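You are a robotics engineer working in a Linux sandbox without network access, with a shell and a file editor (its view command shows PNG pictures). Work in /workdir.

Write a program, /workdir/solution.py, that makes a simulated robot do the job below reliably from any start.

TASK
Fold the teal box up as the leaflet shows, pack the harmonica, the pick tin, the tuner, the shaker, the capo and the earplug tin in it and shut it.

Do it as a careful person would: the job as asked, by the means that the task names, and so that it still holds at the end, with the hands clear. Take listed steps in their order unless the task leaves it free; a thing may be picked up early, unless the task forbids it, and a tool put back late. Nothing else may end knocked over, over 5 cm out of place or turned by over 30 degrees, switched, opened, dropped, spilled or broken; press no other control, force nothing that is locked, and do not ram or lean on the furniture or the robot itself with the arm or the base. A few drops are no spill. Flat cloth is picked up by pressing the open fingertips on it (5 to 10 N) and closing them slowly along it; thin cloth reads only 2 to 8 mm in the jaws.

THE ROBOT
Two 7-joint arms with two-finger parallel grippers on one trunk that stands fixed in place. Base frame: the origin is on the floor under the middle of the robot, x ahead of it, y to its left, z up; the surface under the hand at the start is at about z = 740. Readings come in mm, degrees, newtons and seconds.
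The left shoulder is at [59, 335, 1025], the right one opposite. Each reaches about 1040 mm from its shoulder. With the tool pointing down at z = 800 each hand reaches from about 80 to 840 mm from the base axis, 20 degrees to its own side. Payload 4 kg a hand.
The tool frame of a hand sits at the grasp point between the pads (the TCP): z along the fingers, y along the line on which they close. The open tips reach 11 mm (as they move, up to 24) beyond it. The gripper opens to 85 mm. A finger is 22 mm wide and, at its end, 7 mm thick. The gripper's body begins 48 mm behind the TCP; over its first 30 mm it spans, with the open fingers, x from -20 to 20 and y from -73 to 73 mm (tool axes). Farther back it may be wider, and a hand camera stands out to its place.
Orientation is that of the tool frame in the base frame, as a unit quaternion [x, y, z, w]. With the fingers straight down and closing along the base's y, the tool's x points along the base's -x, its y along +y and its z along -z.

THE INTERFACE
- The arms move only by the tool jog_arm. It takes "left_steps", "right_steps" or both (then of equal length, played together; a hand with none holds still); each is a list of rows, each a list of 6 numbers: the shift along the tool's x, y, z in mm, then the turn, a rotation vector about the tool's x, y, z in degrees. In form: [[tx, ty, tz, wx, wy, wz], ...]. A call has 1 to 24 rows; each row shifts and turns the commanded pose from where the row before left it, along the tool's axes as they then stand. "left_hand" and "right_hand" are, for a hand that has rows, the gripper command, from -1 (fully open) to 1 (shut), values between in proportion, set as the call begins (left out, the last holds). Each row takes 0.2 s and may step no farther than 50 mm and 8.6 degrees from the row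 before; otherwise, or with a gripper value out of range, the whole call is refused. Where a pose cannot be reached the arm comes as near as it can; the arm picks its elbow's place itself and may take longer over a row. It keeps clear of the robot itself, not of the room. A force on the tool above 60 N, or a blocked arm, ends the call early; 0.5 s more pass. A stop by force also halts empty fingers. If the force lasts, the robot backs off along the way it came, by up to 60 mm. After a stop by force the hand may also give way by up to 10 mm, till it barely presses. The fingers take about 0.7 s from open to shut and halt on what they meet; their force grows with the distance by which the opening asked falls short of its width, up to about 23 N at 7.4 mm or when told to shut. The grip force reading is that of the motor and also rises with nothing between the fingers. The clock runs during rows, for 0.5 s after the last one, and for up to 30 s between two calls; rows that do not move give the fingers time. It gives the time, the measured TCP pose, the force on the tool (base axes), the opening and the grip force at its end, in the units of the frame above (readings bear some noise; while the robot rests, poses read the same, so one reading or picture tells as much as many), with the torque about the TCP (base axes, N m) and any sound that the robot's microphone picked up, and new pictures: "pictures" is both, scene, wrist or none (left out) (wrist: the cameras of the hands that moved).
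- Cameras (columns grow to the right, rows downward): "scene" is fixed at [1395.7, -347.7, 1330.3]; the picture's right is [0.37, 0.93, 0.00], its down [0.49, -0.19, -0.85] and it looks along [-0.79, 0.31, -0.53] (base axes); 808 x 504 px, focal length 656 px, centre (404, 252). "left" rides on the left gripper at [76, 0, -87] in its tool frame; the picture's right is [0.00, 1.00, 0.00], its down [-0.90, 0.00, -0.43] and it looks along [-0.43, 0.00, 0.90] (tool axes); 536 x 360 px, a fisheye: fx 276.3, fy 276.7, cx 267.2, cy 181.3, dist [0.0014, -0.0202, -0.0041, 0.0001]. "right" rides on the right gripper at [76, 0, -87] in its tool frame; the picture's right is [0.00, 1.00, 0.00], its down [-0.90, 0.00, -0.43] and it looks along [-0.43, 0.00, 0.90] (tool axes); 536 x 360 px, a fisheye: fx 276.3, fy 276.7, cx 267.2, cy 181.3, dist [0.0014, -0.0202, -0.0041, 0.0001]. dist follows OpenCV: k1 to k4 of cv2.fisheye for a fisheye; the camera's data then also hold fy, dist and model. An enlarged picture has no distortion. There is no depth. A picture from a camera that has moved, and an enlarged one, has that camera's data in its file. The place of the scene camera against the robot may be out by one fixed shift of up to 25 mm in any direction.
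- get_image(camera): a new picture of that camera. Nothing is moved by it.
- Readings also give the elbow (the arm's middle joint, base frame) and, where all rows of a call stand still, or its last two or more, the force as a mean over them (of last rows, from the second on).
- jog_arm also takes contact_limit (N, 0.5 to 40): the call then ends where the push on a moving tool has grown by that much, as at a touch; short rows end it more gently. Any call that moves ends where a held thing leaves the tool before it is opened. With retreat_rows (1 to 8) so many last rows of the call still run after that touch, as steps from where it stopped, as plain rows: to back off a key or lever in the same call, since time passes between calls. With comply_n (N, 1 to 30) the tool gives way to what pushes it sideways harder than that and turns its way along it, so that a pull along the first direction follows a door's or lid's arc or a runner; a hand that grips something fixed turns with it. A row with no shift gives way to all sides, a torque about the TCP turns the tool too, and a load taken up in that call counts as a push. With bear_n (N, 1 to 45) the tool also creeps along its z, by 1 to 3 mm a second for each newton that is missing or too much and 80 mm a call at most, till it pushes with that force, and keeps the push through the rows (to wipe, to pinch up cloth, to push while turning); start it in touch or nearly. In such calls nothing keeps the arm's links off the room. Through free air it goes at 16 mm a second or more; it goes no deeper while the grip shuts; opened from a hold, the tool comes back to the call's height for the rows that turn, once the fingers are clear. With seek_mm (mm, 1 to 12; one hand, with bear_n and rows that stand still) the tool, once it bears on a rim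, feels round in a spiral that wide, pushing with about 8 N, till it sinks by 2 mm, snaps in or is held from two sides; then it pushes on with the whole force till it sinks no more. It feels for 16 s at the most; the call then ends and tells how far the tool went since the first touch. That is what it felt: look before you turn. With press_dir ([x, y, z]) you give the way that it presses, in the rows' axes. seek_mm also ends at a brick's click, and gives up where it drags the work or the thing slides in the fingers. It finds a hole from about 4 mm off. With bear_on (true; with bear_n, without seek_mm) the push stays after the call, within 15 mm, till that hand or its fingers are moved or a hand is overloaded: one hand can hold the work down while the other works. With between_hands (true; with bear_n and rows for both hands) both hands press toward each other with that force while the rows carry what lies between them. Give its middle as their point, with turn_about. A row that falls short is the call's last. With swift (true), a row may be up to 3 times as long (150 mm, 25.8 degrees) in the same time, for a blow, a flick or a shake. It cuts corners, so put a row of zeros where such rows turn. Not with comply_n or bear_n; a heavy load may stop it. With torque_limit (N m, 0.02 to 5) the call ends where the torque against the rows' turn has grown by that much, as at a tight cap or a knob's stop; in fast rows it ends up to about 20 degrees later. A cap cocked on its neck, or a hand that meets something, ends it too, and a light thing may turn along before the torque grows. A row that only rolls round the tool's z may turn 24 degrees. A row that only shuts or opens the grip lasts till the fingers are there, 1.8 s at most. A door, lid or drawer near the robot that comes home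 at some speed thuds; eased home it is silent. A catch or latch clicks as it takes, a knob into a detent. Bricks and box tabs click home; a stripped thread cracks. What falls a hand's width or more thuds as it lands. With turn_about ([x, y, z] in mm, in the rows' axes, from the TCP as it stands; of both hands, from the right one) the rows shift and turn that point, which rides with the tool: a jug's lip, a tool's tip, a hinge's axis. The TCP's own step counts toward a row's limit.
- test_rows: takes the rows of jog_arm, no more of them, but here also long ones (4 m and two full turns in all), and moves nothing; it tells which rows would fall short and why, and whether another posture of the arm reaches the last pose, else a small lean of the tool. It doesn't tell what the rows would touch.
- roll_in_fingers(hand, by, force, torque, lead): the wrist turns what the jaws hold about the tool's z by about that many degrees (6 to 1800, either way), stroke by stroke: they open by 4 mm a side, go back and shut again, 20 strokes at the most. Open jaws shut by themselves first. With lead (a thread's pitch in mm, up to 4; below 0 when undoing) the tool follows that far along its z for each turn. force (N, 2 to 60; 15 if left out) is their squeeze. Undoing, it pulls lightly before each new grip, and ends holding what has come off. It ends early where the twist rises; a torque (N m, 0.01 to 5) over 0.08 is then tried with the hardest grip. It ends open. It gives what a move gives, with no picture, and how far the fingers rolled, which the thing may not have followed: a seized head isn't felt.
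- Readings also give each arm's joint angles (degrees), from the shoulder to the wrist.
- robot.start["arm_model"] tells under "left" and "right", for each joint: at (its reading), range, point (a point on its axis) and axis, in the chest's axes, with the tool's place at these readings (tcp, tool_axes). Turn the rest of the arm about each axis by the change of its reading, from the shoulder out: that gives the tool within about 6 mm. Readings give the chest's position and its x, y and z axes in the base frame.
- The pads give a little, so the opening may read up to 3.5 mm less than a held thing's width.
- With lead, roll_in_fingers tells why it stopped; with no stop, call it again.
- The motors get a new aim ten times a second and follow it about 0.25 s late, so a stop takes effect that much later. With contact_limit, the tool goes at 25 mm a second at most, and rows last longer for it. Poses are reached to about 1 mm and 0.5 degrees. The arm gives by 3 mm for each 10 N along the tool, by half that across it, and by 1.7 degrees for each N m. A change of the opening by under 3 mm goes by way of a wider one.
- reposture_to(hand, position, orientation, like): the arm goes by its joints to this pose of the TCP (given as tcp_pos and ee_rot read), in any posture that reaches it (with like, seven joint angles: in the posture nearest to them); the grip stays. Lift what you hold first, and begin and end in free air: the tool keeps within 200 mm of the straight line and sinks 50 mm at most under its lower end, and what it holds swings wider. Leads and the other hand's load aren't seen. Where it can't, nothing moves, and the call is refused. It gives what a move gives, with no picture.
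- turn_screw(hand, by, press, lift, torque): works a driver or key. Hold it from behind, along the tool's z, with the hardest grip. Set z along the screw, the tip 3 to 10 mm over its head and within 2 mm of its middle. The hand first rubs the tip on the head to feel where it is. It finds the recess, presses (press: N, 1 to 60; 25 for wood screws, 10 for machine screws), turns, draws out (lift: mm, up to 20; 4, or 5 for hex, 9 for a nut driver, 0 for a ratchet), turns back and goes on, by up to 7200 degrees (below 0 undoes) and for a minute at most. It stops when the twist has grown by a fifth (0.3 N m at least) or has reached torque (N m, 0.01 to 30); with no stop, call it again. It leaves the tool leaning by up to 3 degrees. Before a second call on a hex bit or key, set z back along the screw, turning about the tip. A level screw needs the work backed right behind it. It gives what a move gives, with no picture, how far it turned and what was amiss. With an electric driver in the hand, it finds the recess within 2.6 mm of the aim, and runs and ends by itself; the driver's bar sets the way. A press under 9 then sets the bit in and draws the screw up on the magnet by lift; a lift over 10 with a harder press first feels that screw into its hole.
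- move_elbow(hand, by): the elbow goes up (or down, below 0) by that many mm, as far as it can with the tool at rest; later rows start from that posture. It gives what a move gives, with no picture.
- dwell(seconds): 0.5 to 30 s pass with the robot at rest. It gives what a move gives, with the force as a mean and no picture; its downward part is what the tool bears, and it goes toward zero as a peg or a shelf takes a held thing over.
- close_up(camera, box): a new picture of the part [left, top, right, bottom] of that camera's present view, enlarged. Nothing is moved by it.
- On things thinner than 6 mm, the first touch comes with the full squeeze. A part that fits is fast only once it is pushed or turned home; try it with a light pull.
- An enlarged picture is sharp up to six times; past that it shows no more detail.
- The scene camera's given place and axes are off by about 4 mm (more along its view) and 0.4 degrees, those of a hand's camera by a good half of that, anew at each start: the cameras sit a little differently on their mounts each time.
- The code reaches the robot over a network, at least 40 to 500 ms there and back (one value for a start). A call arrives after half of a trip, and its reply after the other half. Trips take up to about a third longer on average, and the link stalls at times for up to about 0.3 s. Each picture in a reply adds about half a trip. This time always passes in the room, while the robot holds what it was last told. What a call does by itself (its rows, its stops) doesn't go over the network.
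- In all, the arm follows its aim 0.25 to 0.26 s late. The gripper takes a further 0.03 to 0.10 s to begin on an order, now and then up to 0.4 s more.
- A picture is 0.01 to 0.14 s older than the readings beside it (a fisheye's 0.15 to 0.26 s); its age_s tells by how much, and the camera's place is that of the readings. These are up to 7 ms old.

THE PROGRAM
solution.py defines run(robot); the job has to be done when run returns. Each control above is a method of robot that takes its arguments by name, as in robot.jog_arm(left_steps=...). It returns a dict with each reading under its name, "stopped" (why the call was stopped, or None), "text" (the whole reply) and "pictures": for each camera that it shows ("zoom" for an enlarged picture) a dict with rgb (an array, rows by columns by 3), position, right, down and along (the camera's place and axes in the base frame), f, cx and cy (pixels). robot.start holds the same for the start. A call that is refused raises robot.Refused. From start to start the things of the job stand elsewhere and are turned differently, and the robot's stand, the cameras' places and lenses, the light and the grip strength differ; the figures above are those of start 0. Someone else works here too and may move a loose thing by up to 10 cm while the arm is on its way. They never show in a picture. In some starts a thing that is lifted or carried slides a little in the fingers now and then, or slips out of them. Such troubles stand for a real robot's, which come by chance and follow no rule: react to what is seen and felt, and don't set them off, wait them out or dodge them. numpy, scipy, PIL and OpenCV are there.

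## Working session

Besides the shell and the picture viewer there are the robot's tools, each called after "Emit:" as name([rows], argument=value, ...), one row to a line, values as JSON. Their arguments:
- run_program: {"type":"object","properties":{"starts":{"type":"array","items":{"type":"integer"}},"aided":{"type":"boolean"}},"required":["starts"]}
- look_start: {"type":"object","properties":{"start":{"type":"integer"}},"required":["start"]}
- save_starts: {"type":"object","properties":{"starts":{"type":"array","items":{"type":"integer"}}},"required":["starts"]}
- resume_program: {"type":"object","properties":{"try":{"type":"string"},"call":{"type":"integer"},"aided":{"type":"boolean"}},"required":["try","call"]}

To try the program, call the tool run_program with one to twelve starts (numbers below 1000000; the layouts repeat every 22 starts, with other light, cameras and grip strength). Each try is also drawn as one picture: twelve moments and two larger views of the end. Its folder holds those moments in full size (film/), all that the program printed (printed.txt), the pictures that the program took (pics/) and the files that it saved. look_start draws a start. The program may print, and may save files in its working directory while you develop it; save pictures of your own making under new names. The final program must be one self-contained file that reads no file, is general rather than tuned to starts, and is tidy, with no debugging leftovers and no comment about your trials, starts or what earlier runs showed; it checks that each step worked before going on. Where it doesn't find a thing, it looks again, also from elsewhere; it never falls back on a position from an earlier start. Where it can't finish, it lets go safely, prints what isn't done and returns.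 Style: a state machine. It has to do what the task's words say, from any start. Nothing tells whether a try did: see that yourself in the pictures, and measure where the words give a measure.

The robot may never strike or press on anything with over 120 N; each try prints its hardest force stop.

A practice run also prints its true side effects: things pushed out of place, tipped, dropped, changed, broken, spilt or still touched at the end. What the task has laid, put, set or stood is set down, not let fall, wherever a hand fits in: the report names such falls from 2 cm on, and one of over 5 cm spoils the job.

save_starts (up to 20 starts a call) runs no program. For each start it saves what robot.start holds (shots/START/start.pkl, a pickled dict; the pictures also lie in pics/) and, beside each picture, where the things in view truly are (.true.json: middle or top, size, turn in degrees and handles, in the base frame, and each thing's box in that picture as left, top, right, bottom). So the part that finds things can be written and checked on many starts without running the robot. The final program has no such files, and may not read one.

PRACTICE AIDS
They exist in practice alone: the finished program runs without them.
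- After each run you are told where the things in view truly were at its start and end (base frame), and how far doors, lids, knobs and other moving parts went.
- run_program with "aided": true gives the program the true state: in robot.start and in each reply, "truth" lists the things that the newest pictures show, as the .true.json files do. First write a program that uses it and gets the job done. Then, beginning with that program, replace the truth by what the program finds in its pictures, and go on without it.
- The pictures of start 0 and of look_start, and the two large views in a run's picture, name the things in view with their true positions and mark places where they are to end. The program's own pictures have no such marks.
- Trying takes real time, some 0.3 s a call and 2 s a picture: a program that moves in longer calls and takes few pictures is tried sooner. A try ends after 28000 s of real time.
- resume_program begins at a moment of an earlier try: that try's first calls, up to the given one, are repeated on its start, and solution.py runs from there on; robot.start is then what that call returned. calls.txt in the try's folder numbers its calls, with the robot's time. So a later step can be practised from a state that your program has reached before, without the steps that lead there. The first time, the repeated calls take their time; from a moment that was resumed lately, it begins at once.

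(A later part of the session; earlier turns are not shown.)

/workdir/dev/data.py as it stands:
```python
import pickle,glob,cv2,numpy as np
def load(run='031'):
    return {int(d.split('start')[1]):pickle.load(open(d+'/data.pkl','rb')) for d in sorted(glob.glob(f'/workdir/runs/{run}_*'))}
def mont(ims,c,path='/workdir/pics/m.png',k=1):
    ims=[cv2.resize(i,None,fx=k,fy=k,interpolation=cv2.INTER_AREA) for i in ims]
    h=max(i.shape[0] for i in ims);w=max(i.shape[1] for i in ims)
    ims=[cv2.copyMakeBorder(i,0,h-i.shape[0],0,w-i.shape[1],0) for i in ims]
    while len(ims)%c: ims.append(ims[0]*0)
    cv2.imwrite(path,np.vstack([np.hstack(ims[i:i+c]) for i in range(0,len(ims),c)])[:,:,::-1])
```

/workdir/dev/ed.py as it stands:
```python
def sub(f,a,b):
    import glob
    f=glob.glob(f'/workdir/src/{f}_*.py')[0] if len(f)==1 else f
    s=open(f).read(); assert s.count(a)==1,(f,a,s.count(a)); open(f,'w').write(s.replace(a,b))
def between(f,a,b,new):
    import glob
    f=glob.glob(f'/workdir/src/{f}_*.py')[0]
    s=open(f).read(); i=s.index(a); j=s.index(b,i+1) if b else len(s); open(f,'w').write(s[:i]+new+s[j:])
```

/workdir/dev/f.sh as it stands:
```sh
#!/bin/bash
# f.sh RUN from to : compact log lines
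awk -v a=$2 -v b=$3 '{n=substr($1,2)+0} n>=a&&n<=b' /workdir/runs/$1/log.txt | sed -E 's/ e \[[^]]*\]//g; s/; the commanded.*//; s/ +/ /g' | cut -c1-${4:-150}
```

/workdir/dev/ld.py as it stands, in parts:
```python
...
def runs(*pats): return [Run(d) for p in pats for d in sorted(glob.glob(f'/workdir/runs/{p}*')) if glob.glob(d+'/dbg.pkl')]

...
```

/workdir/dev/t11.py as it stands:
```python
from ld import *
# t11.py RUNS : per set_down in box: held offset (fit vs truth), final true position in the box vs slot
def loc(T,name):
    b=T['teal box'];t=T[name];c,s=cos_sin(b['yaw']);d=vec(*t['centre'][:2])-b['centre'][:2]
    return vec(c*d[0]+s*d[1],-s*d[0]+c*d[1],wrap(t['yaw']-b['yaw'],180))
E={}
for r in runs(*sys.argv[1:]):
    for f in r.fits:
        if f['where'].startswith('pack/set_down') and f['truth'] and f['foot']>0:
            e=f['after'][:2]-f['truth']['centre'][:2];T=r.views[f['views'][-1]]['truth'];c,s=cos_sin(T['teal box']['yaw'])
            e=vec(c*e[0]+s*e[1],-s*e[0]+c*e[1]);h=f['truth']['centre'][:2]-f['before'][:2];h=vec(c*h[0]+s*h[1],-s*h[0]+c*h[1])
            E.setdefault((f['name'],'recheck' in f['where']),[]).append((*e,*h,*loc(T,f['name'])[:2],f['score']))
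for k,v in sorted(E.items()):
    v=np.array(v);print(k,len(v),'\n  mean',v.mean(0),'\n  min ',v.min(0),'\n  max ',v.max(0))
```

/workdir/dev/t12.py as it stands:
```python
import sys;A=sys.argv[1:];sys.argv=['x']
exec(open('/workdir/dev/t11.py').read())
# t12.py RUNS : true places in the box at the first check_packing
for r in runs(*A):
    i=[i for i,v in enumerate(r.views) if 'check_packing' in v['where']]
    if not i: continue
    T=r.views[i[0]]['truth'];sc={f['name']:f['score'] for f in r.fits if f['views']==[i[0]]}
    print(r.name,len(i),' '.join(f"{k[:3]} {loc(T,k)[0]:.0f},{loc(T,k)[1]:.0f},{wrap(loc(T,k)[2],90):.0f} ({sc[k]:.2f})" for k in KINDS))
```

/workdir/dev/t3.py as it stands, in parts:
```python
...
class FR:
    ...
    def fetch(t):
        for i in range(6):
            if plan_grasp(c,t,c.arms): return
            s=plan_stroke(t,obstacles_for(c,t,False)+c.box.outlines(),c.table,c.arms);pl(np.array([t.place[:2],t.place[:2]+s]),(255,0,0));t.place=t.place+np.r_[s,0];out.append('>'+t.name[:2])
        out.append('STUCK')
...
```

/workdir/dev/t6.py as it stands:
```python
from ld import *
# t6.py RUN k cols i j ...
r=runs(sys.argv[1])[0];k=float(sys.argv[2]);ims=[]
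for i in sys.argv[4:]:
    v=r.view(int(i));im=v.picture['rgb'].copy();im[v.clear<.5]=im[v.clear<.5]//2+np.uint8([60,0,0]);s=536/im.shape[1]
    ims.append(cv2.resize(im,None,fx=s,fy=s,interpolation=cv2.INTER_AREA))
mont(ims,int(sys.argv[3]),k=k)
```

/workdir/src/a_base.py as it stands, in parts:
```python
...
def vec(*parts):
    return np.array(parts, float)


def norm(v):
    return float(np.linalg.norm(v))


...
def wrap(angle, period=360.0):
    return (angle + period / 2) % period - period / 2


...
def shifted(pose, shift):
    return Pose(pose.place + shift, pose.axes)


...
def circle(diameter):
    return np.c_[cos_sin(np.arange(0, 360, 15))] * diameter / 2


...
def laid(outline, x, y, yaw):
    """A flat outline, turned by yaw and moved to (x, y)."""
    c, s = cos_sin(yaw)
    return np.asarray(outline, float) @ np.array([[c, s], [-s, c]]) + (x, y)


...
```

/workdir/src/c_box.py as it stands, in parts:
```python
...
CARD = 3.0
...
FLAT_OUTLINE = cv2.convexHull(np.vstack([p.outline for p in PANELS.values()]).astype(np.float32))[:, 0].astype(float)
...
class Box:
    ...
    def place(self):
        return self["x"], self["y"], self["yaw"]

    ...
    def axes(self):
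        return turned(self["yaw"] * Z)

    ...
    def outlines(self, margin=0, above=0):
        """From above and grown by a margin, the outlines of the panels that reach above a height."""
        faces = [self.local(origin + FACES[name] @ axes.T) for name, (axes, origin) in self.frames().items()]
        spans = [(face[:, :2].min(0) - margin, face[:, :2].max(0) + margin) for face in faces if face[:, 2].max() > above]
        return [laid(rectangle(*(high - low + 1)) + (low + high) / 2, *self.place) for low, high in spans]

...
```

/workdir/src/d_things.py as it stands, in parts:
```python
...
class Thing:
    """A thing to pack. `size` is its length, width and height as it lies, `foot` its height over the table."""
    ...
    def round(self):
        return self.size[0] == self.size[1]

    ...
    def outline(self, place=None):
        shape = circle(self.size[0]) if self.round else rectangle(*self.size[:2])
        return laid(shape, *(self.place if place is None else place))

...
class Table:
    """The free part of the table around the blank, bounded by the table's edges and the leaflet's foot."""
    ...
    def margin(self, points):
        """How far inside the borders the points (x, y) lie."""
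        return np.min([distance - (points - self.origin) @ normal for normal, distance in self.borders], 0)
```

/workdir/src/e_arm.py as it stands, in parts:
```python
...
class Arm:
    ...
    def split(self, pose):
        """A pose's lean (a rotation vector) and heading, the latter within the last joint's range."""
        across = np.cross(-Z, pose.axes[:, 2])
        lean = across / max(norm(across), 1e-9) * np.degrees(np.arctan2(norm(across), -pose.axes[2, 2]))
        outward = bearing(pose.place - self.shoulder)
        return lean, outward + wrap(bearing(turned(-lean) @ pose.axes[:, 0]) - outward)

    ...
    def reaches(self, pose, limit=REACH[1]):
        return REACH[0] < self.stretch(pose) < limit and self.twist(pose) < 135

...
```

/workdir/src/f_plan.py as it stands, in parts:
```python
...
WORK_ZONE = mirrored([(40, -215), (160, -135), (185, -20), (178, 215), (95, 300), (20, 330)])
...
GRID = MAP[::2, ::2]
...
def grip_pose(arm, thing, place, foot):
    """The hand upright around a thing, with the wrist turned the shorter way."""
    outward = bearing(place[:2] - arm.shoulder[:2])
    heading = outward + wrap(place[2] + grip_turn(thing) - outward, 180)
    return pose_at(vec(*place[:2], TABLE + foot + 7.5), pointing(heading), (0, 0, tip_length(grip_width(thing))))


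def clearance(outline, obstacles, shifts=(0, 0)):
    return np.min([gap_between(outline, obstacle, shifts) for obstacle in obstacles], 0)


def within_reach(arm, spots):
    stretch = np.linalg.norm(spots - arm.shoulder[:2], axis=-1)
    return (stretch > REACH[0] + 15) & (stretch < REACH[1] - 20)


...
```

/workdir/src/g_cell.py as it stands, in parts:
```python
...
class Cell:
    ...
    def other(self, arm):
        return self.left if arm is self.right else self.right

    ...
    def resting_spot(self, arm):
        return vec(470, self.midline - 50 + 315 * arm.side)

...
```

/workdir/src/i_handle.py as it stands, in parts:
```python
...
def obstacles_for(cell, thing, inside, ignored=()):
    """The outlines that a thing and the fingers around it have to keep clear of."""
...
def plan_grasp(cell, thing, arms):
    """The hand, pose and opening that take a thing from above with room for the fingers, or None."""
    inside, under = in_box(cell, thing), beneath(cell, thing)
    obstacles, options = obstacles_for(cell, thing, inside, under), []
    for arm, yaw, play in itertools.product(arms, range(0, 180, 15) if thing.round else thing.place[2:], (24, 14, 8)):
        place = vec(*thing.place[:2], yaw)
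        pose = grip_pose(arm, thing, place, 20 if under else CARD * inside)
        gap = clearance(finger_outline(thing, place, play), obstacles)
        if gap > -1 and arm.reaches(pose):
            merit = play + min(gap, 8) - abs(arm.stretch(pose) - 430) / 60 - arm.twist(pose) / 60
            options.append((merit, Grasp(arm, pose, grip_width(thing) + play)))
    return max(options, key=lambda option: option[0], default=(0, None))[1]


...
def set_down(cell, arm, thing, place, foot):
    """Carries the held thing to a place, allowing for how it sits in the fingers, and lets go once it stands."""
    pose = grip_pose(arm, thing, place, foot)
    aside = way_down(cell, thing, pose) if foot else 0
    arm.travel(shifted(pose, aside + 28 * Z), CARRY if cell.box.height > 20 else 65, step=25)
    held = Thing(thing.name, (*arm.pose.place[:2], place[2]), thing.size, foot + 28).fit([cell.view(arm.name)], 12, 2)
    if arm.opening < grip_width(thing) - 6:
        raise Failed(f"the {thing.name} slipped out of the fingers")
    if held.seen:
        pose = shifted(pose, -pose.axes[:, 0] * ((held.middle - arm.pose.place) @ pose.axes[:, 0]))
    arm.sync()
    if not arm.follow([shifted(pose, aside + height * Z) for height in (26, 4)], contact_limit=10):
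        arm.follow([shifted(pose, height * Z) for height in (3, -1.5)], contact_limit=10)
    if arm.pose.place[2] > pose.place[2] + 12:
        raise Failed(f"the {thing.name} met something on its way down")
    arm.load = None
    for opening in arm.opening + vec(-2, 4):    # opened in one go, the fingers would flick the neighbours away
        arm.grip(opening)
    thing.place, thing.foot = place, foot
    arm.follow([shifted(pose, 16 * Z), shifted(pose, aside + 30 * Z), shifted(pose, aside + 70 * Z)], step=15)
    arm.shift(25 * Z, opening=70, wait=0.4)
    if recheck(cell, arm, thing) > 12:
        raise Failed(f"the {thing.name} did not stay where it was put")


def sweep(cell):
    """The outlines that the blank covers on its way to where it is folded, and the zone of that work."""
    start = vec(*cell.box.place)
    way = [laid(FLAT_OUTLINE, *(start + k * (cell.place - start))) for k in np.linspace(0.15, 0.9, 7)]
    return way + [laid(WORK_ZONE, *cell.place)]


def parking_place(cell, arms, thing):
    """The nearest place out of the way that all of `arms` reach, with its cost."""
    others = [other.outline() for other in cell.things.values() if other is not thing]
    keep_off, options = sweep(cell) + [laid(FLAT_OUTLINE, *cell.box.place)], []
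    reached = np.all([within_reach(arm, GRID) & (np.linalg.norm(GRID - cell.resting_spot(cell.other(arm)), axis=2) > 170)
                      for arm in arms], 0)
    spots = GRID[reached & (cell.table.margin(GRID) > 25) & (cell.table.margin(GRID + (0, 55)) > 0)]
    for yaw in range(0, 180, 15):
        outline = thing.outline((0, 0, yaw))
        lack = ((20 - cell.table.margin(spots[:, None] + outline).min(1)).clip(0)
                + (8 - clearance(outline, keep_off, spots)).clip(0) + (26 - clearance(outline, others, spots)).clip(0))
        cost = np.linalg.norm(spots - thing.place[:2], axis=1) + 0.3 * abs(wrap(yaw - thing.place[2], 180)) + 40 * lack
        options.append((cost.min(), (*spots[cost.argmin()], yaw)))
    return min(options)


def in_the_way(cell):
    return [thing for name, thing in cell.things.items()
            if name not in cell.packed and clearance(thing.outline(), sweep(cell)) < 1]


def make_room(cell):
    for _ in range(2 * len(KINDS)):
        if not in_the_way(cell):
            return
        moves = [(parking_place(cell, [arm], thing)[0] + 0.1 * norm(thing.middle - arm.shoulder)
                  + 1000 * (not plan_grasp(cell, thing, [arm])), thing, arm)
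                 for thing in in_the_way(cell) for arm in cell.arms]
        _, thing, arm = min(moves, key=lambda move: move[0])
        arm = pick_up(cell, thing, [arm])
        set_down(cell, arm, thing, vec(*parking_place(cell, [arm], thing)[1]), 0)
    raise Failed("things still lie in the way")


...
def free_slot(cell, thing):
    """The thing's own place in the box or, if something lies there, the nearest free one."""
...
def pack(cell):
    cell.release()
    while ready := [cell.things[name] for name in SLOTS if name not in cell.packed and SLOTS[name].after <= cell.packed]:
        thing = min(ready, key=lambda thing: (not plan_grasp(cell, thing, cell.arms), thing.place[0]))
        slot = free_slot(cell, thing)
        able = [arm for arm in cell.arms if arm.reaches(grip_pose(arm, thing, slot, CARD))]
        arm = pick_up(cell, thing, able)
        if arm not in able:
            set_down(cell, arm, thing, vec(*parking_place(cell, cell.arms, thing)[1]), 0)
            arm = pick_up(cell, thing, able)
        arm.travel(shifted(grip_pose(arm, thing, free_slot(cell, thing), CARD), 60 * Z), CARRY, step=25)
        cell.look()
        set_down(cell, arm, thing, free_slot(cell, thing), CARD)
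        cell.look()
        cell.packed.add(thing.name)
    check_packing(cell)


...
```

```bash
cd /workdir; python - <<'E'
import json,glob,collections
N=collections.defaultdict(dict)
for f in sorted(glob.glob('/workdir/shots/*/pics/*.true.json')):
    T=json.load(open(f));T=T if isinstance(T,list) else T.get('things',T)
    for t in T:
        if not t['name'].startswith(('teal','leaflet','harmonica','pick tin','tuner','shaker','capo','earplug')): N[int(f.split('/')[3])][t['name']]=(t.get('centre'),t.get('size'))
for k in sorted(N): print(k,N[k])
E
cd dev; python t12.py 051; python t11.py 051 | grep -A3 -E "shaker|earplug"; cd ..; grep FAILED runs/051*/log.txt
```

```text
051_start167 1 har -66,2,0 (0.76) pic 59,22,0 (0.73) tun 20,26,-1 (0.57) sha -19,23,-1 (0.80) cap -7,-29,-1 (0.76) ear 57,-32,34 (0.67)
051_start176 1 har -65,1,3 (0.77) pic 60,26,0 (0.71) tun 20,22,-1 (0.58) sha -21,21,0 (0.84) cap -6,-28,0 (0.78) ear 58,-31,-10 (0.63)
051_start177 1 har -66,-3,3 (0.74) pic 57,22,0 (0.74) tun 18,25,0 (0.54) sha -19,24,0 (0.82) cap -7,-27,0 (0.74) ear 57,-29,28 (0.66)
051_start178 1 har -64,0,2 (0.72) pic 60,24,0 (0.71) tun 21,24,0 (0.54) sha -20,19,0 (0.83) cap -8,-33,-3 (0.74) ear 57,-29,42 (0.64)
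051_start179 1 har -68,-0,2 (0.67) pic 56,25,0 (0.65) tun 19,24,0 (0.54) sha -19,19,1 (0.78) cap -7,-29,0 (0.71) ear 55,-27,-6 (0.64)
051_start180 1 har -66,-1,1 (0.74) pic 59,24,0 (0.73) tun 19,23,0 (0.59) sha -20,27,0 (0.81) cap -7,-32,-1 (0.73) ear 59,-30,14 (0.64)
051_start181 1 har -67,0,3 (0.71) pic 60,23,0 (0.74) tun 20,25,0 (0.55) sha -19,20,0 (0.82) cap -7,-32,0 (0.76) ear 57,-30,-30 (0.68)
051_start182 1 har -67,1,0 (0.70) pic 58,22,0 (0.73) tun 17,23,1 (0.59) sha -21,19,0 (0.83) cap -5,-32,0 (0.75) ear 59,-30,-31 (0.63)
051_start183 1 har -66,0,2 (0.71) pic 60,23,-1 (0.71) tun 22,22,-1 (0.54) sha -21,20,-1 (0.81) cap -7,-31,-2 (0.68) ear 54,-33,-43 (0.64)
051_start184 1 har -67,0,2 (0.69) pic 59,24,0 (0.70) tun 19,25,0 (0.53) sha -18,23,0 (0.83) cap -5,-31,0 (0.70) ear 55,-28,3 (0.63)
051_start185 1 har -65,0,1 (0.76) pic 60,23,0 (0.72) tun 20,24,-1 (0.57) sha -19,23,0 (0.84) cap -4,-29,0 (0.77) ear 58,-28,-12 (0.66)
051_start192 1 har -66,-1,1 (0.73) pic 58,25,0 (0.73) tun 20,26,1 (0.64) sha -20,23,1 (0.82) cap -7,-31,1 (0.72) ear 56,-29,2 (0.67)
('earplug tin', False) 13 
  mean [  0.31   1.27   0.17   0.22  33.08 -10.04   0.42] 
  min  [  -0.98   -1.99   -0.48   -1.6  -208.24  -32.09    0.18] 
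  max  [  2.17  10.41   1.48   1.81  55.   230.21   0.59]
('earplug tin', True) 12 
  mean [  0.16  -0.01   1.25   0.54  56.94 -29.8    0.58] 
  min  [ -0.84  -1.85  -0.76  -2.04  54.55 -33.     0.52] 
  max  [  1.15   2.51   3.21   3.89  59.02 -27.     0.63]
--
('shaker', False) 13 
  mean [  0.3    0.24   0.02  -0.54 -20.26  20.94   0.53] 
  min  [ -1.    -5.62  -0.49  -2.4  -21.17  18.     0.43] 
  max  [  1.84   5.56   0.41   1.11 -19.35  23.32   0.59]
('shaker', True) 12 
  mean [  0.06  -0.31   0.16   0.06 -19.67  21.2    0.78] 
  min  [ -1.17  -2.63  -0.97  -2.13 -21.02  18.93   0.75] 
  max  [  0.96   1.93   1.17   5.5  -18.23  26.72   0.81]
runs/051_start167/log.txt:[489 885s] FAILED pack the right hand stopped in row 8 (right hand): the held thing left the tool; the commanded pose is now the measured one
runs/051_start177/log.txt:[567 984s] FAILED pack the shaker met something on its way down
runs/051_start178/log.txt:[57 106s] FAILED make room the right hand stopped in row 7 (right hand): the held thing left the tool; the commanded pose is now the measured one
runs/051_start192/log.txt:[391 647s] FAILED pack the pick tin could not be picked up
```

```bash
cd /workdir; dev/f.sh 051_start192 366 393 170 | grep -v LOOK; ls runs/051_start192/film | head -20; cd dev; python - <<'E'
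from ld import *
R=[]
for r in runs('044','050','051'):
    for f in r.fits:
        if f['where'].split('/')[-2:]==['set_down','tfit'] and f['truth'] and f['truth']['foot_top_z'][0]>750:
            R.append((f['name'],f['score'],norm(f['after'][:2]-f['truth']['centre'][:2]),norm(f['before'][:2]-f['truth']['centre'][:2]),f['truth']['tilt'],r.name))
print(len(R));print('big true',[(a[:3],round(s,2),round(e,1),round(t,1),ti,n) for a,s,e,t,ti,n in R if t>2.8 or ti>2])
print('big err',[(a[:3],round(s,2),round(e,1)) for a,s,e,t,ti,n in R if e>2.8 and s>.43])
E
```

```text
[366 612s] . pack/set_down L tip [-214. 76.5 8.6] F [-0.1 0. -0.6] g 34 
[367 613s] . pack/set_down L tip [-213.9 75.8 5.7] F [-0.9 1.2 4.9] g 34 
[368 615s] . pack/set_down/grip L tip [-213.9 76. 5.8] F [ 0.3 1.1 -0.8] g 34 
[369 616s] . pack/set_down/grip L tip [-213.9 76. 5.8] F [-0.6 -0.1 -0.5] g 38 
[370 618s] . pack/set_down L tip [-215.4 76.2 73.8] F [-0. -0.1 0.6] g 38 
[371 620s] . pack/set_down/shift L tip [-215.8 76.7 99.4] F [-0.2 0. -0.5] g 70 
[372 620s] fit pack/set_down/recheck v99 pick tin [ 320.5 -105.5 0. ] 0.81 err [-1.5 -0.5] -1 z [740.0, 757.0] tilt 0
[373 623s] . pack/pick_up/rest/travel L tip [-38.4 331. 347.7] F [ 0.5 -0.6 -0.1] g 71 
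[374 628s] . pack/pick_up/travel R tip [-213.6 75.2 67.8] F [0. 0.6 0.3] g 58 
[375 628s] fit pack/pick_up/recheck v100 pick tin [ 321.5 -105. 0. ] 0.85 err [-0.5 0. ] -1 z [740.0, 757.0] tilt 0
[376 630s] . pack/pick_up/travel R tip [-212.3 76.2 25.7] F [-0.5 0.2 0.9] g 58 
[377 630s] fit pack/pick_up/recheck v101 pick tin [ 321.5 -105. 0. ] 0.84 err [-0.5 0. ] -1 z [740.0, 757.0] tilt 0
[378 632s] . pack/pick_up/take_hold R tip [-213.7 76.6 11.2] F [ 0.1 -0.8 0.8] g 58 
[379 633s] . pack/pick_up/shift R tip [-215.2 76.9 70.8] F [-0.4 0. 0.7] g 58 
[380 635s] . pack/pick_up/travel R tip [-213.4 76.1 65.2] F [-0.2 0. -0.2] g 58 
[381 635s] fit pack/pick_up/recheck v102 pick tin [ 321. -104.5 1.1] 0.84 err [-1. 0.5] 0 z [740.0, 757.0] tilt 0
[382 637s] . pack/pick_up/travel R tip [-214.5 75.6 27.6] F [-0.4 0. 0.5] g 58 
[383 637s] fit pack/pick_up/recheck v103 pick tin [ 321. -105. 0.] 0.83 err [-1. 0.] -1 z [740.0, 757.0] tilt 0
[384 639s] . pack/pick_up/take_hold R tip [-212.4 75.8 10.9] F [ 0.2 -0.4 2.2] g 58 
[385 640s] . pack/pick_up/shift R tip [-213.1 75.5 70.5] F [0.4 0.1 0.9] g 58 
[386 642s] . pack/pick_up/travel R tip [-213.1 76.3 65.8] F [-0.2 0. -0.4] g 58 
[387 642s] fit pack/pick_up/recheck v104 pick tin [ 321.5 -105. 0. ] 0.84 err [-0.5 0. ] -1 z [740.0, 757.0] tilt 0
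[388 644s] . pack/pick_up/travel R tip [-213. 77.3 26.3] F [ 0. -1.1 0.5] g 58 
[389 644s] fit pack/pick_up/recheck v105 pick tin [ 321. -105. 1.1] 0.83 err [-1. 0.] 0 z [740.0, 757.0] tilt 0
[390 646s] . pack/pick_up/take_hold R tip [-214.3 77. 10.9] F [-0.5 -1. 1.3] g 58 
[391 647s] . pack/pick_up/shift R tip [-214.1 76.9 70.7] F [-0. -0.2 -0.1] g 58 
[391 647s] FAILED pack the pick tin could not be picked up
[392 648s] . let_go/grip R tip [-214.1 77. 70.6] F [-0.9 0.5 0. ] g 68 
[393 650s] . let_go/shift R tip [-214.4 76.4 110.2] F [0. 0.3 0.4] g 68 
00_0s.png
01_40s.png
02_80s.png
03_135s.png
04_193s.png
05_272s.png
06_375s.png
07_522s.png
08_656s.png
09_775s.png
10_910s.png
11_1059s.png
305
big true [('tun', 0.76, 1.8, 3.5, 0, '044_start137'), ('tun', 0.4, 2.6, 3.0, 6, '044_start142'), ('tun', 0.44, 3.6, 3.1, 5, '044_start142'), ('ear', 0.44, 1.8, 1.0, 180, '044_start149'), ('tun', 0.56, 2.5, 1.6, 3, '044_start149'), ('cap', 0.48, 1.2, 1.0, 3, '050_start173'), ('sha', 0.43, 0.9, 1.7, 90, '050_start173'), ('sha', 0.57, 1.1, 0.6, 180, '051_start167'), ('pic', 0.73, 1.7, 2.9, 1, '051_start182'), ('pic', 0.43, 2.9, 0.1, 3, '051_start185')]
big err [('sha', 0.47, 6.7), ('sha', 0.46, 5.4), ('pic', 0.54, 5.3), ('tun', 0.44, 3.6), ('har', 0.68, 3.0), ('tun', 0.68, 2.8), ('tun', 0.74, 3.0), ('pic', 0.5, 4.9), ('sha', 0.43, 3.2), ('sha', 0.45, 3.9), ('har', 0.62, 3.0), ('har', 0.65, 3.3), ('sha', 0.53, 5.6), ('har', 0.6, 2.9), ('har', 0.61, 3.6), ('tun', 0.69, 3.4), ('har', 0.67, 3.1), ('sha', 0.45, 5.7), ('tun', 0.56, 3.1)]
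```

```bash
cd /workdir/dev; python t6.py 051_start192 1 3 0 1 2 100 101 5; dev=1; cd ..; dev/f.sh 051_start192 403 412 150 | grep -v LOOK | grep -v find_thing
```

```text
[404 662s] STATE pack [ 535. -160. 5.]
[405 679s] . pack/pick_up/rest/travel L tip [-42.4 337.4 347.6] F [0.2 0.3 0.2] g 85 
[406 680s] . pack/pick_up/rest/travel/arrive L tip [-42.2 337.2 347.6] F [ 0.2 -0.4 -0.2] g 85 
[407 684s] . pack/pick_up/travel R tip [-213.7 73.2 67.3] F [ 0.2 0.7 -0.8] g 58 
[408 684s] fit pack/pick_up/recheck v112 pick tin [ 321.5 -105. 1.1] 0.85 err [-0.5 0. ] 0 z [740.0, 757.0] tilt 0
[409 686s] . pack/pick_up/travel R tip [-214.4 78.5 26.7] F [ 0.3 -0.2 0. ] g 58 
[410 686s] fit pack/pick_up/recheck v113 pick tin [ 321. -104.5 0. ] 0.84 err [-1. 0.5] -1 z [740.0, 757.0] tilt 0
[411 688s] . pack/pick_up/take_hold R tip [-212.9 78.8 11.5] F [-0.2 0. -0.1] g 58 
[412 690s] . pack/pick_up/shift R tip [-212.5 77.7 72.3] F [ 0.3 0.1 -0.5] g 58 
```

View /workdir/pics/m.png

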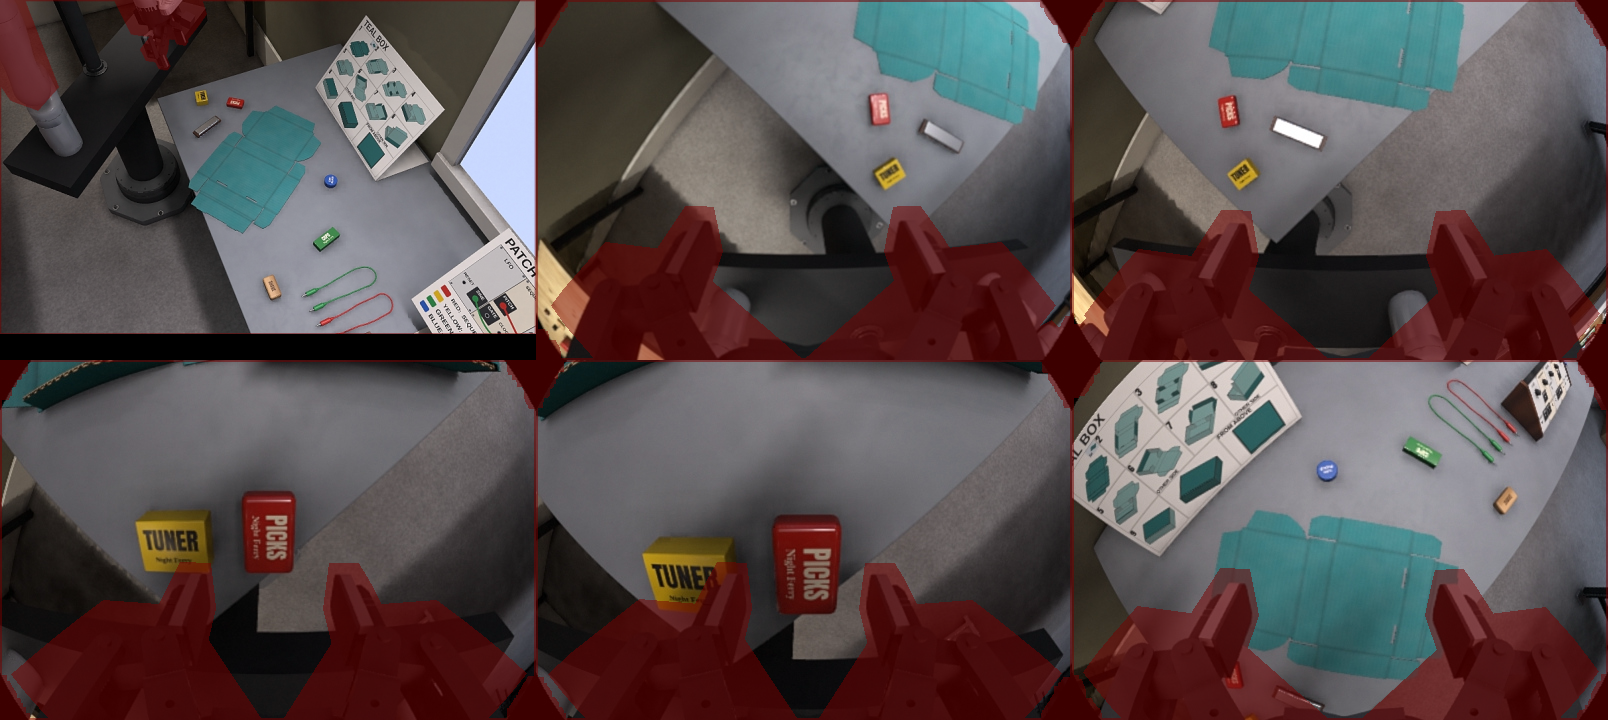

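```bash
cd /workdir; dev/f.sh 051_start192 413 432 120 | grep -E "take_hold|FAIL"; grep -E "set_down/recheck" runs/051_start192/log.txt | cut -c1-100; grep -E "set_down/recheck" runs/050_start170/log.txt | cut -c1-100 | head -6; cd dev; cat > t14.py <<'E'
from ld import *
import matplotlib;matplotlib.use('Agg');import matplotlib.pyplot as P
r=runs('051_start192')[0];fig,ax=P.subplots(1,2,figsize=(12,7))
for a,n in zip(ax,(40,355)):
    d=[s for s in r.snaps if s[0]<=n and s[2]['table']][-1][2];T=Table.__new__(Table);T.__dict__=d['table']
    a.contour(GRID[...,0],GRID[...,1],T.margin(GRID),[0,20])
    for o in [laid(WORK_ZONE,*d['place']),laid(FLAT_OUTLINE,d['box']['x'],d['box']['y'],d['box']['yaw'])]+[Thing(k,*t).outline() for k,t in d['things'].items()]: a.fill(*o.T,alpha=.4)
    for s in (1,-1): a.plot(*(circle(2*692)+(59,335*s)).T,':')
    a.set_xlim(200,1000);a.set_ylim(-650,350);a.set_aspect(1)
P.tight_layout();P.savefig('../pics/m.png',dpi=70)
E
python t14.py
```

```text
[417 695s] . pack/pick_up/take_hold R tip [-213.6 77.1 11.2] F [0. 0. 0.9] g 58 
[423 702s] . pack/pick_up/take_hold R tip [-214.6 76.2 5.2] F [ 0.1 0.1 -0.1] g 58 
[424 703s] . pack/pick_up/take_hold/grip R tip [-214.7 76.3 5.1] F [ 0.5 0.2 -0.3] g 34 
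[51 99s]  fit make_room/set_down/recheck v18 tuner [315.5 -41.5  88.9] 0.83 err [-1.5 -0.5] -1 z [74
[67 120s]  fit make_room/set_down/recheck v22 pick tin [551.5 189.  -16.1] 0.84 err [-1.5  0. ] -1 z
[83 143s]  fit make_room/set_down/recheck v26 harmonica [659.5 138.  -45. ] 0.58 err [-1.5 -1. ] 0 z
[372 620s]  fit pack/set_down/recheck v99 pick tin [ 320.5 -105.5    0. ] 0.81 err [-1.5 -0.5] -1 z 
[438 721s]  fit pack/set_down/recheck v122 pick tin [ 599.  -133.3  -85.2] 0.77 err [-0.  -0.3] -0 z
[462 752s]  fit pack/set_down/recheck v132 harmonica [ 474.1 -168.1  -85. ] 0.75 err [-0.9  0.9] 0 z
[510 819s]  fit pack/set_down/recheck v146 earplug tin [ 600.2 -188.8  -85.2] 0.57 err [ 0.2 -1.8] 8
[557 887s]  fit pack/set_down/recheck v160 capo [ 536.8 -198.2    6.3] 0.75 err [-1.2 -0.2] 0 z [743
[593 937s]  fit pack/set_down/recheck v172 shaker [ 521.5 -151.1  -83.7] 0.79 err [ 0.5 -2.1] 1 z [7
[616 965s]  fit pack/set_down/recheck v182 tuner [ 559.1 -140.4  -84.8] 0.85 err [-1.9 -0.4] -1 z [7
[51 95s]  fit make_room/set_down/recheck v18 tuner [321.5 -24.5  88.9] 0.84 err [-0.5  0.5] -1 z [74
[67 115s]  fit make_room/set_down/recheck v22 pick tin [554.5 210.    0. ] 0.85 err [-1.5  0. ] 0 z 
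[83 138s]  fit make_room/set_down/recheck v26 harmonica [670. 144. -45.] 0.63 err [0. 0.] 0 z [740.0
[370 592s]  fit pack/set_down/recheck v99 pick tin [514.  185.5  31.1] 0.83 err [-1.  -0.5] 1 z [740
[393 626s]  fit pack/set_down/recheck v106 pick tin [ 594.  -171.7   89.7] 0.84 err [ 0.  -0.7] -0 z
[417 656s]  fit pack/set_down/recheck v116 harmonica [ 467.5 -147.5   88.4] 0.76 err [-0.5  0.5] -1 Traceback (most recent call last):
  File "/workdir/dev/t14.py", line 2, in <module>
    import matplotlib;matplotlib.use('Agg');import matplotlib.pyplot as P
    ^^^^^^^^^^^^^^^^^
ModuleNotFoundError: No module named 'matplotlib'
```

View /workdir/pics/m.png

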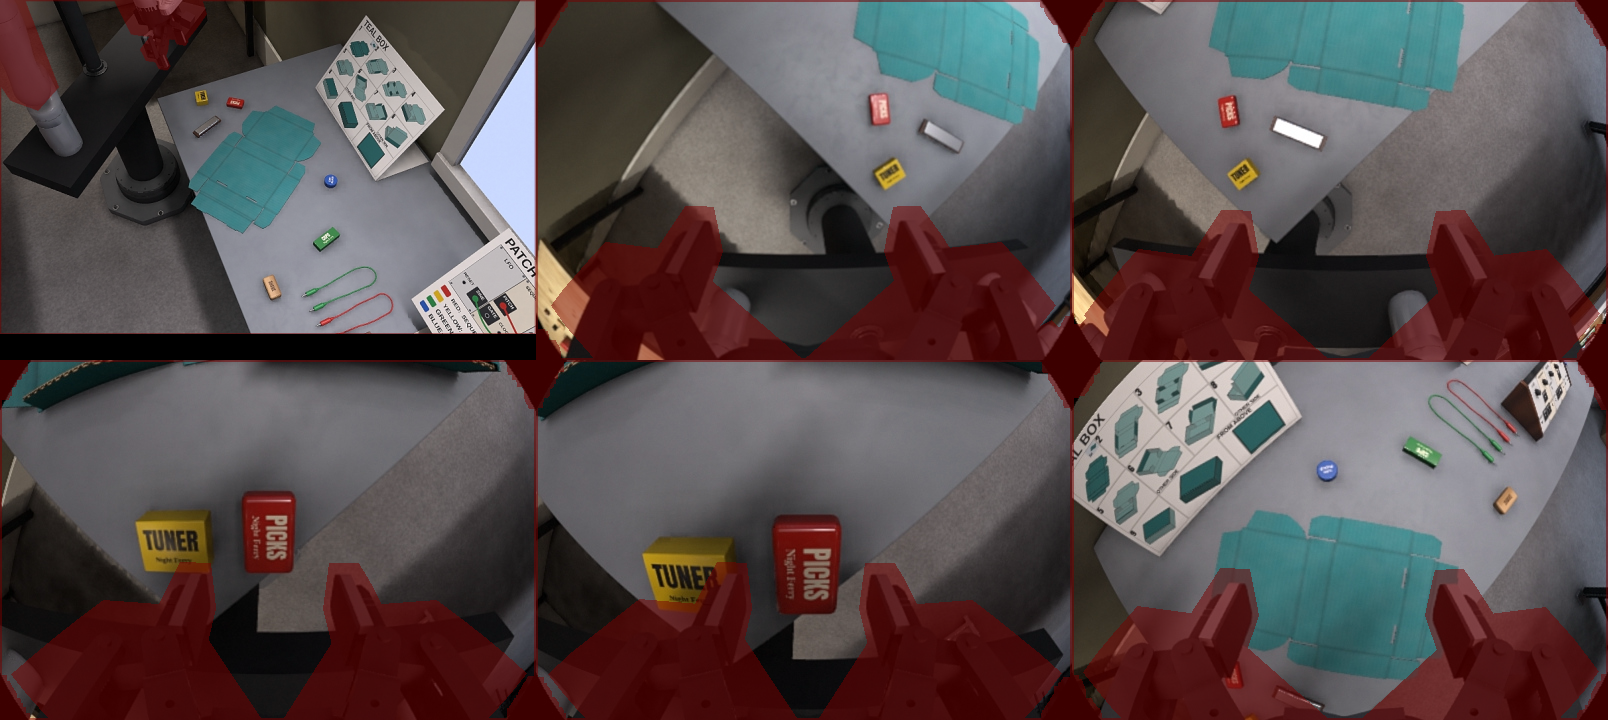

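```bash
cd /workdir/dev; grep -n -A12 "def outlines" ../src/c_box.py; python - <<'E'
from ed import *
between('i','def parking_place(','def in_the_way(','''def parking_place(cell, arms, thing, zones=()):
    """The nearest free place outside `zones` that all of `arms` reach, with its cost. The first arm carries."""
    others, keep_off, options = obstacles_for(cell, thing, False), [*zones, *cell.box.outlines()], []
    reached = np.all([within_reach(arm, GRID) for arm in arms], 0)
    reached &= np.linalg.norm(GRID - cell.resting_spot(cell.other(arms[0])), axis=2) > 150
    spots = GRID[reached & (cell.table.margin(GRID) > 25) & (cell.table.margin(GRID + (0, 55)) > 0)]
    for yaw in range(0, 180, 15):
        outline = thing.outline((0, 0, yaw))
        lack = ((20 - cell.table.margin(spots[:, None] + outline).min(1)).clip(0) ** 1.5
                + (8 - clearance(outline, keep_off, spots)).clip(0) + (26 - clearance(outline, others, spots)).clip(0))
        cost = np.linalg.norm(spots - thing.place[:2], axis=1) + 0.3 * abs(wrap(yaw - thing.place[2], 180)) + 40 * lack
        options.append((cost.min(), (*spots[cost.argmin()], yaw)))
    return min(options)


''')
sub('i','for k in np.linspace(0.15, 0.9, 7)]','for k in np.linspace(0, 0.9, 8)]')
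sub('i','moves = [(parking_place(cell, [arm], thing)[0] + 0.1','moves = [(parking_place(cell, [arm], thing, sweep(cell))[0] + 0.1')
sub('i','vec(*parking_place(cell, [arm], thing)[1])','vec(*parking_place(cell, [arm], thing, sweep(cell))[1])')
sub('i','vec(*parking_place(cell, cell.arms, thing)[1])','vec(*parking_place(cell, [arm, *able], thing)[1])')
sub('i','merit = play + min(gap, 8) -','merit = play + 4 * min(gap, 9) -')
sub('i','''    if held.seen:
        pose = shifted(pose, -pose.axes[:, 0] * ((held.middle - arm.pose.place) @ pose.axes[:, 0]))
''','''    offset = (held.middle - arm.pose.place) @ pose.axes[:, 0]
    if held.seen and abs(offset) > (3.5 if held.score > 0.6 else 8):
        pose = shifted(pose, -offset * pose.axes[:, 0])
''')
E
cat t3.py
```

```text
132:    def outlines(self, margin=0, above=0):
133-        """From above and grown by a margin, the outlines of the panels that reach above a height."""
134-        faces = [self.local(origin + FACES[name] @ axes.T) for name, (axes, origin) in self.frames().items()]
135-        spans = [(face[:, :2].min(0) - margin, face[:, :2].max(0) + margin) for face in faces if face[:, 2].max() > above]
136-        return [laid(rectangle(*(high - low + 1)) + (low + high) / 2, *self.place) for low, high in spans]
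137-
138-    def hides(self, points, eye):
139-        """Which of the points lie behind a panel."""
140-        hidden = np.zeros(len(points), bool)
141-        for name, (axes, origin) in self.frames().items():
142-            start, rays = (points - origin) @ axes - CARD / 2 * Z, (eye - points) @ axes
143-            rays /= np.linalg.norm(rays, axis=1, keepdims=True)
144-            distance = -start[:, 2] / (rays[:, 2] + 1e-9)
# offline test of the planners on the 22 layouts
from ld import *
from lay import truth
import time,types
class FR:
    start={'left_ee_rot':[0,1,0,0],'right_ee_rot':[0,1,0,0],'left_tcp_pos':[0,0,0],'right_tcp_pos':[0,0,0]}
ims=[]
for n in range(22):
    T=truth(n);c=Cell(FR);b=T['teal box'];c.box=Box(*b['centre'][:2],b['yaw']);o=vec(*b['centre'][:2])
    c.table=Table.__new__(Table);c.table.origin=o;e=-122 if 11<=n<=14 else -222
    c.table.borders=[(vec(*cos_sin(a)),d) for a,d in ([(-135,167.5),(45,352.5),(135,420),(-45,395)] if n==16 else [(-90,o[1]-e),(90,e+508-o[1]),(180,o[0]-(195 if n==5 else 243))])]
    c.things={k:Thing(k,(*T[k]['centre'][:2],T[k]['yaw'])) for k in KINDS}
    t0=time.time();c.place=choose_place(c.table,c.things.values(),c.arms)
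    k=.33;im=np.full((300,300,3),255,np.uint8);px=lambda P:np.int32(np.c_[(P[:,0]-150)*k,(400-P[:,1])*k])
    yy,xx=np.mgrid[:300,:300];im[c.table.margin(np.dstack([xx/k+150,400-yy/k]))<0]=200
    pl=lambda P,col:cv2.polylines(im,[px(P)],True,col)
    pl(laid(FLAT_OUTLINE,*c.box.place),(0,200,200));pl(laid(WORK_ZONE,*c.place),(0,0,255))
    for t in c.things.values(): pl(t.outline(),(0,0,0))
    out=[]
    def fetch(t):
        for i in range(6):
            if plan_grasp(c,t,c.arms): return
            s=plan_stroke(t,obstacles_for(c,t,False)+c.box.outlines(),c.table,c.arms);pl(np.array([t.place[:2],t.place[:2]+s]),(255,0,0));t.place=t.place+np.r_[s,0];out.append('>'+t.name[:2])
        out.append('STUCK')
    def pick_up(cell,t,arms):
        g=plan_grasp(c,t,arms)
        if not g: fetch(t);g=plan_grasp(c,t,c.arms)
        return g[0]
    def set_down(cell,arm,t,p,f):
        out.append(f'{arm.name[0]}:{t.name[:4]}{parking_place(c,[arm],t)[0]:.0f}');pl(np.array([t.place[:2],p[:2]]),(0,160,0));t.place=p;pl(t.outline(),(0,160,0))
    import ld;ld.pick_up=pick_up;ld.set_down=set_down
    try: make_room(c)
    except Failed as e: out.append(str(e))
    c.box=Box(*c.place);c.box.locked=True;c.box.state.update({k:90 for k in PANELS if k not in('floor','lid','back wall')})
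    for nm in SLOTS:
        t=c.things[nm];fetch(t);t.place=free_slot(c,t);d=c.box.local(t.middle)[:2]-SLOTS[nm][:2]
        if norm(d)>.5: out.append(f'{nm}{d}')
    print(n,c.place,*out,round(time.time()-t0,1));cv2.putText(im,str(n),(3,20),0,.6,0,2);ims.append(im)
mont(ims,6)
```

```bash
cd /workdir/dev; python - <<'E'
from ed import *
sub('t3.py',"parking_place(c,[arm],t)[0]","parking_place(c,[arm],t,sweep(c))[0]")
sub('t3.py',"t=c.things[nm];fetch(t);t.place","""t=c.things[nm];fetch(t);able=[a for a in c.arms if a.reaches(grip_pose(a,t,free_slot(c,t),CARD))]
        if not plan_grasp(c,t,able):
            q=parking_place(c,[c.other(able[0]),*able],t);out.append(f'HAND {nm[:3]} {q[0]:.0f} {vec(*q[1])}');pl(t.outline(q[1]),(255,0,255))
        t.place""")
E
python t3.py
```

```text
0 [530. -75.   0.] r:tune43 r:harm97 r:pick150 >ea >ea >ca >ca >sh >sh >sh 9.3
1 [535. -75.   0.] r:harm260 >ea >ea >ea >ca >ca >sh 5.8
2 [530. -75.   0.] l:pick70 r:harm232 >ea >ea >ca >ca >sh >sh >sh 7.6
3 [530. -75.   0.] r:harm36 l:tune59 l:pick85 >ea >ea >ca >ca >sh >sh 8.8
4 [530. -75.   0.] r:harm80 l:tune121 >ea >ea >ca >ca >ca >ca >sh 7.8
5 [530. -75.   0.] r:capo111 >ea >ea >ea >sh 5.3
6 [545. -80.   0.] l:harm36 >ea >ea >ca >sh >sh 5.7
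7 [530. -75.   0.] l:pick33 r:harm58 >ea >ea >ca >ca >sh >sh 7.2
8 [535. -75.  -5.] l:pick12 r:tune26 r:harm101 >ea >ea >ca >ca >sh >sh 9.1
9 [530. -75.   0.] r:tune21 l:harm100 r:pick159 >ea >ea >ca >ca >sh >sh 8.9
10 [530. -75.   0.] r:pick58 l:harm84 r:tune107 >ea >ea >ca >ca >ca >sh 9.1
11 [500.  15.   0.] l:pick52 l:harm51 l:tune169 >ea >ea >ca >sh >sh >sh 9.2
12 [500.  15.   0.] r:pick71 l:tune93 l:harm118 >ea >ea >ca >ca >sh >sh >sh 8.9
13 [500.  15.   0.] r:pick20 l:harm61 >ea >ea >sh >sh 6.7
14 [500.  15.   0.] r:tune47 r:harm83 l:pick119 >ea >ca >ca >ca >sh 9.7
15 [530. -75.   0.] l:pick35 r:harm98 >ea >ca >sh >sh 7.0
16 [ 530. -145.    0.] l:tune72 l:pick199 l:harm355 >ea >ea >ca >ca >sh 8.3
17 [530. -75.   0.] l:tune65 r:harm73 >ea >ea >ca >ca >sh >sh >sh 7.6
18 [530. -75.   0.] l:pick10 r:harm59 >ea >ea >ca >sh 6.5
19 [535. -75.   0.] l:tune12 r:harm16 >ea >ea >ca >ca >ca >sh 7.7
20 [530. -75.   0.] r:harm29 r:pick121 >ea >ea >ea >ca >ca >sh >sh 7.4
21 [530. -75.   0.] r:pick95 r:harm303 >ea >ea >ca >sh >sh 7.1
```

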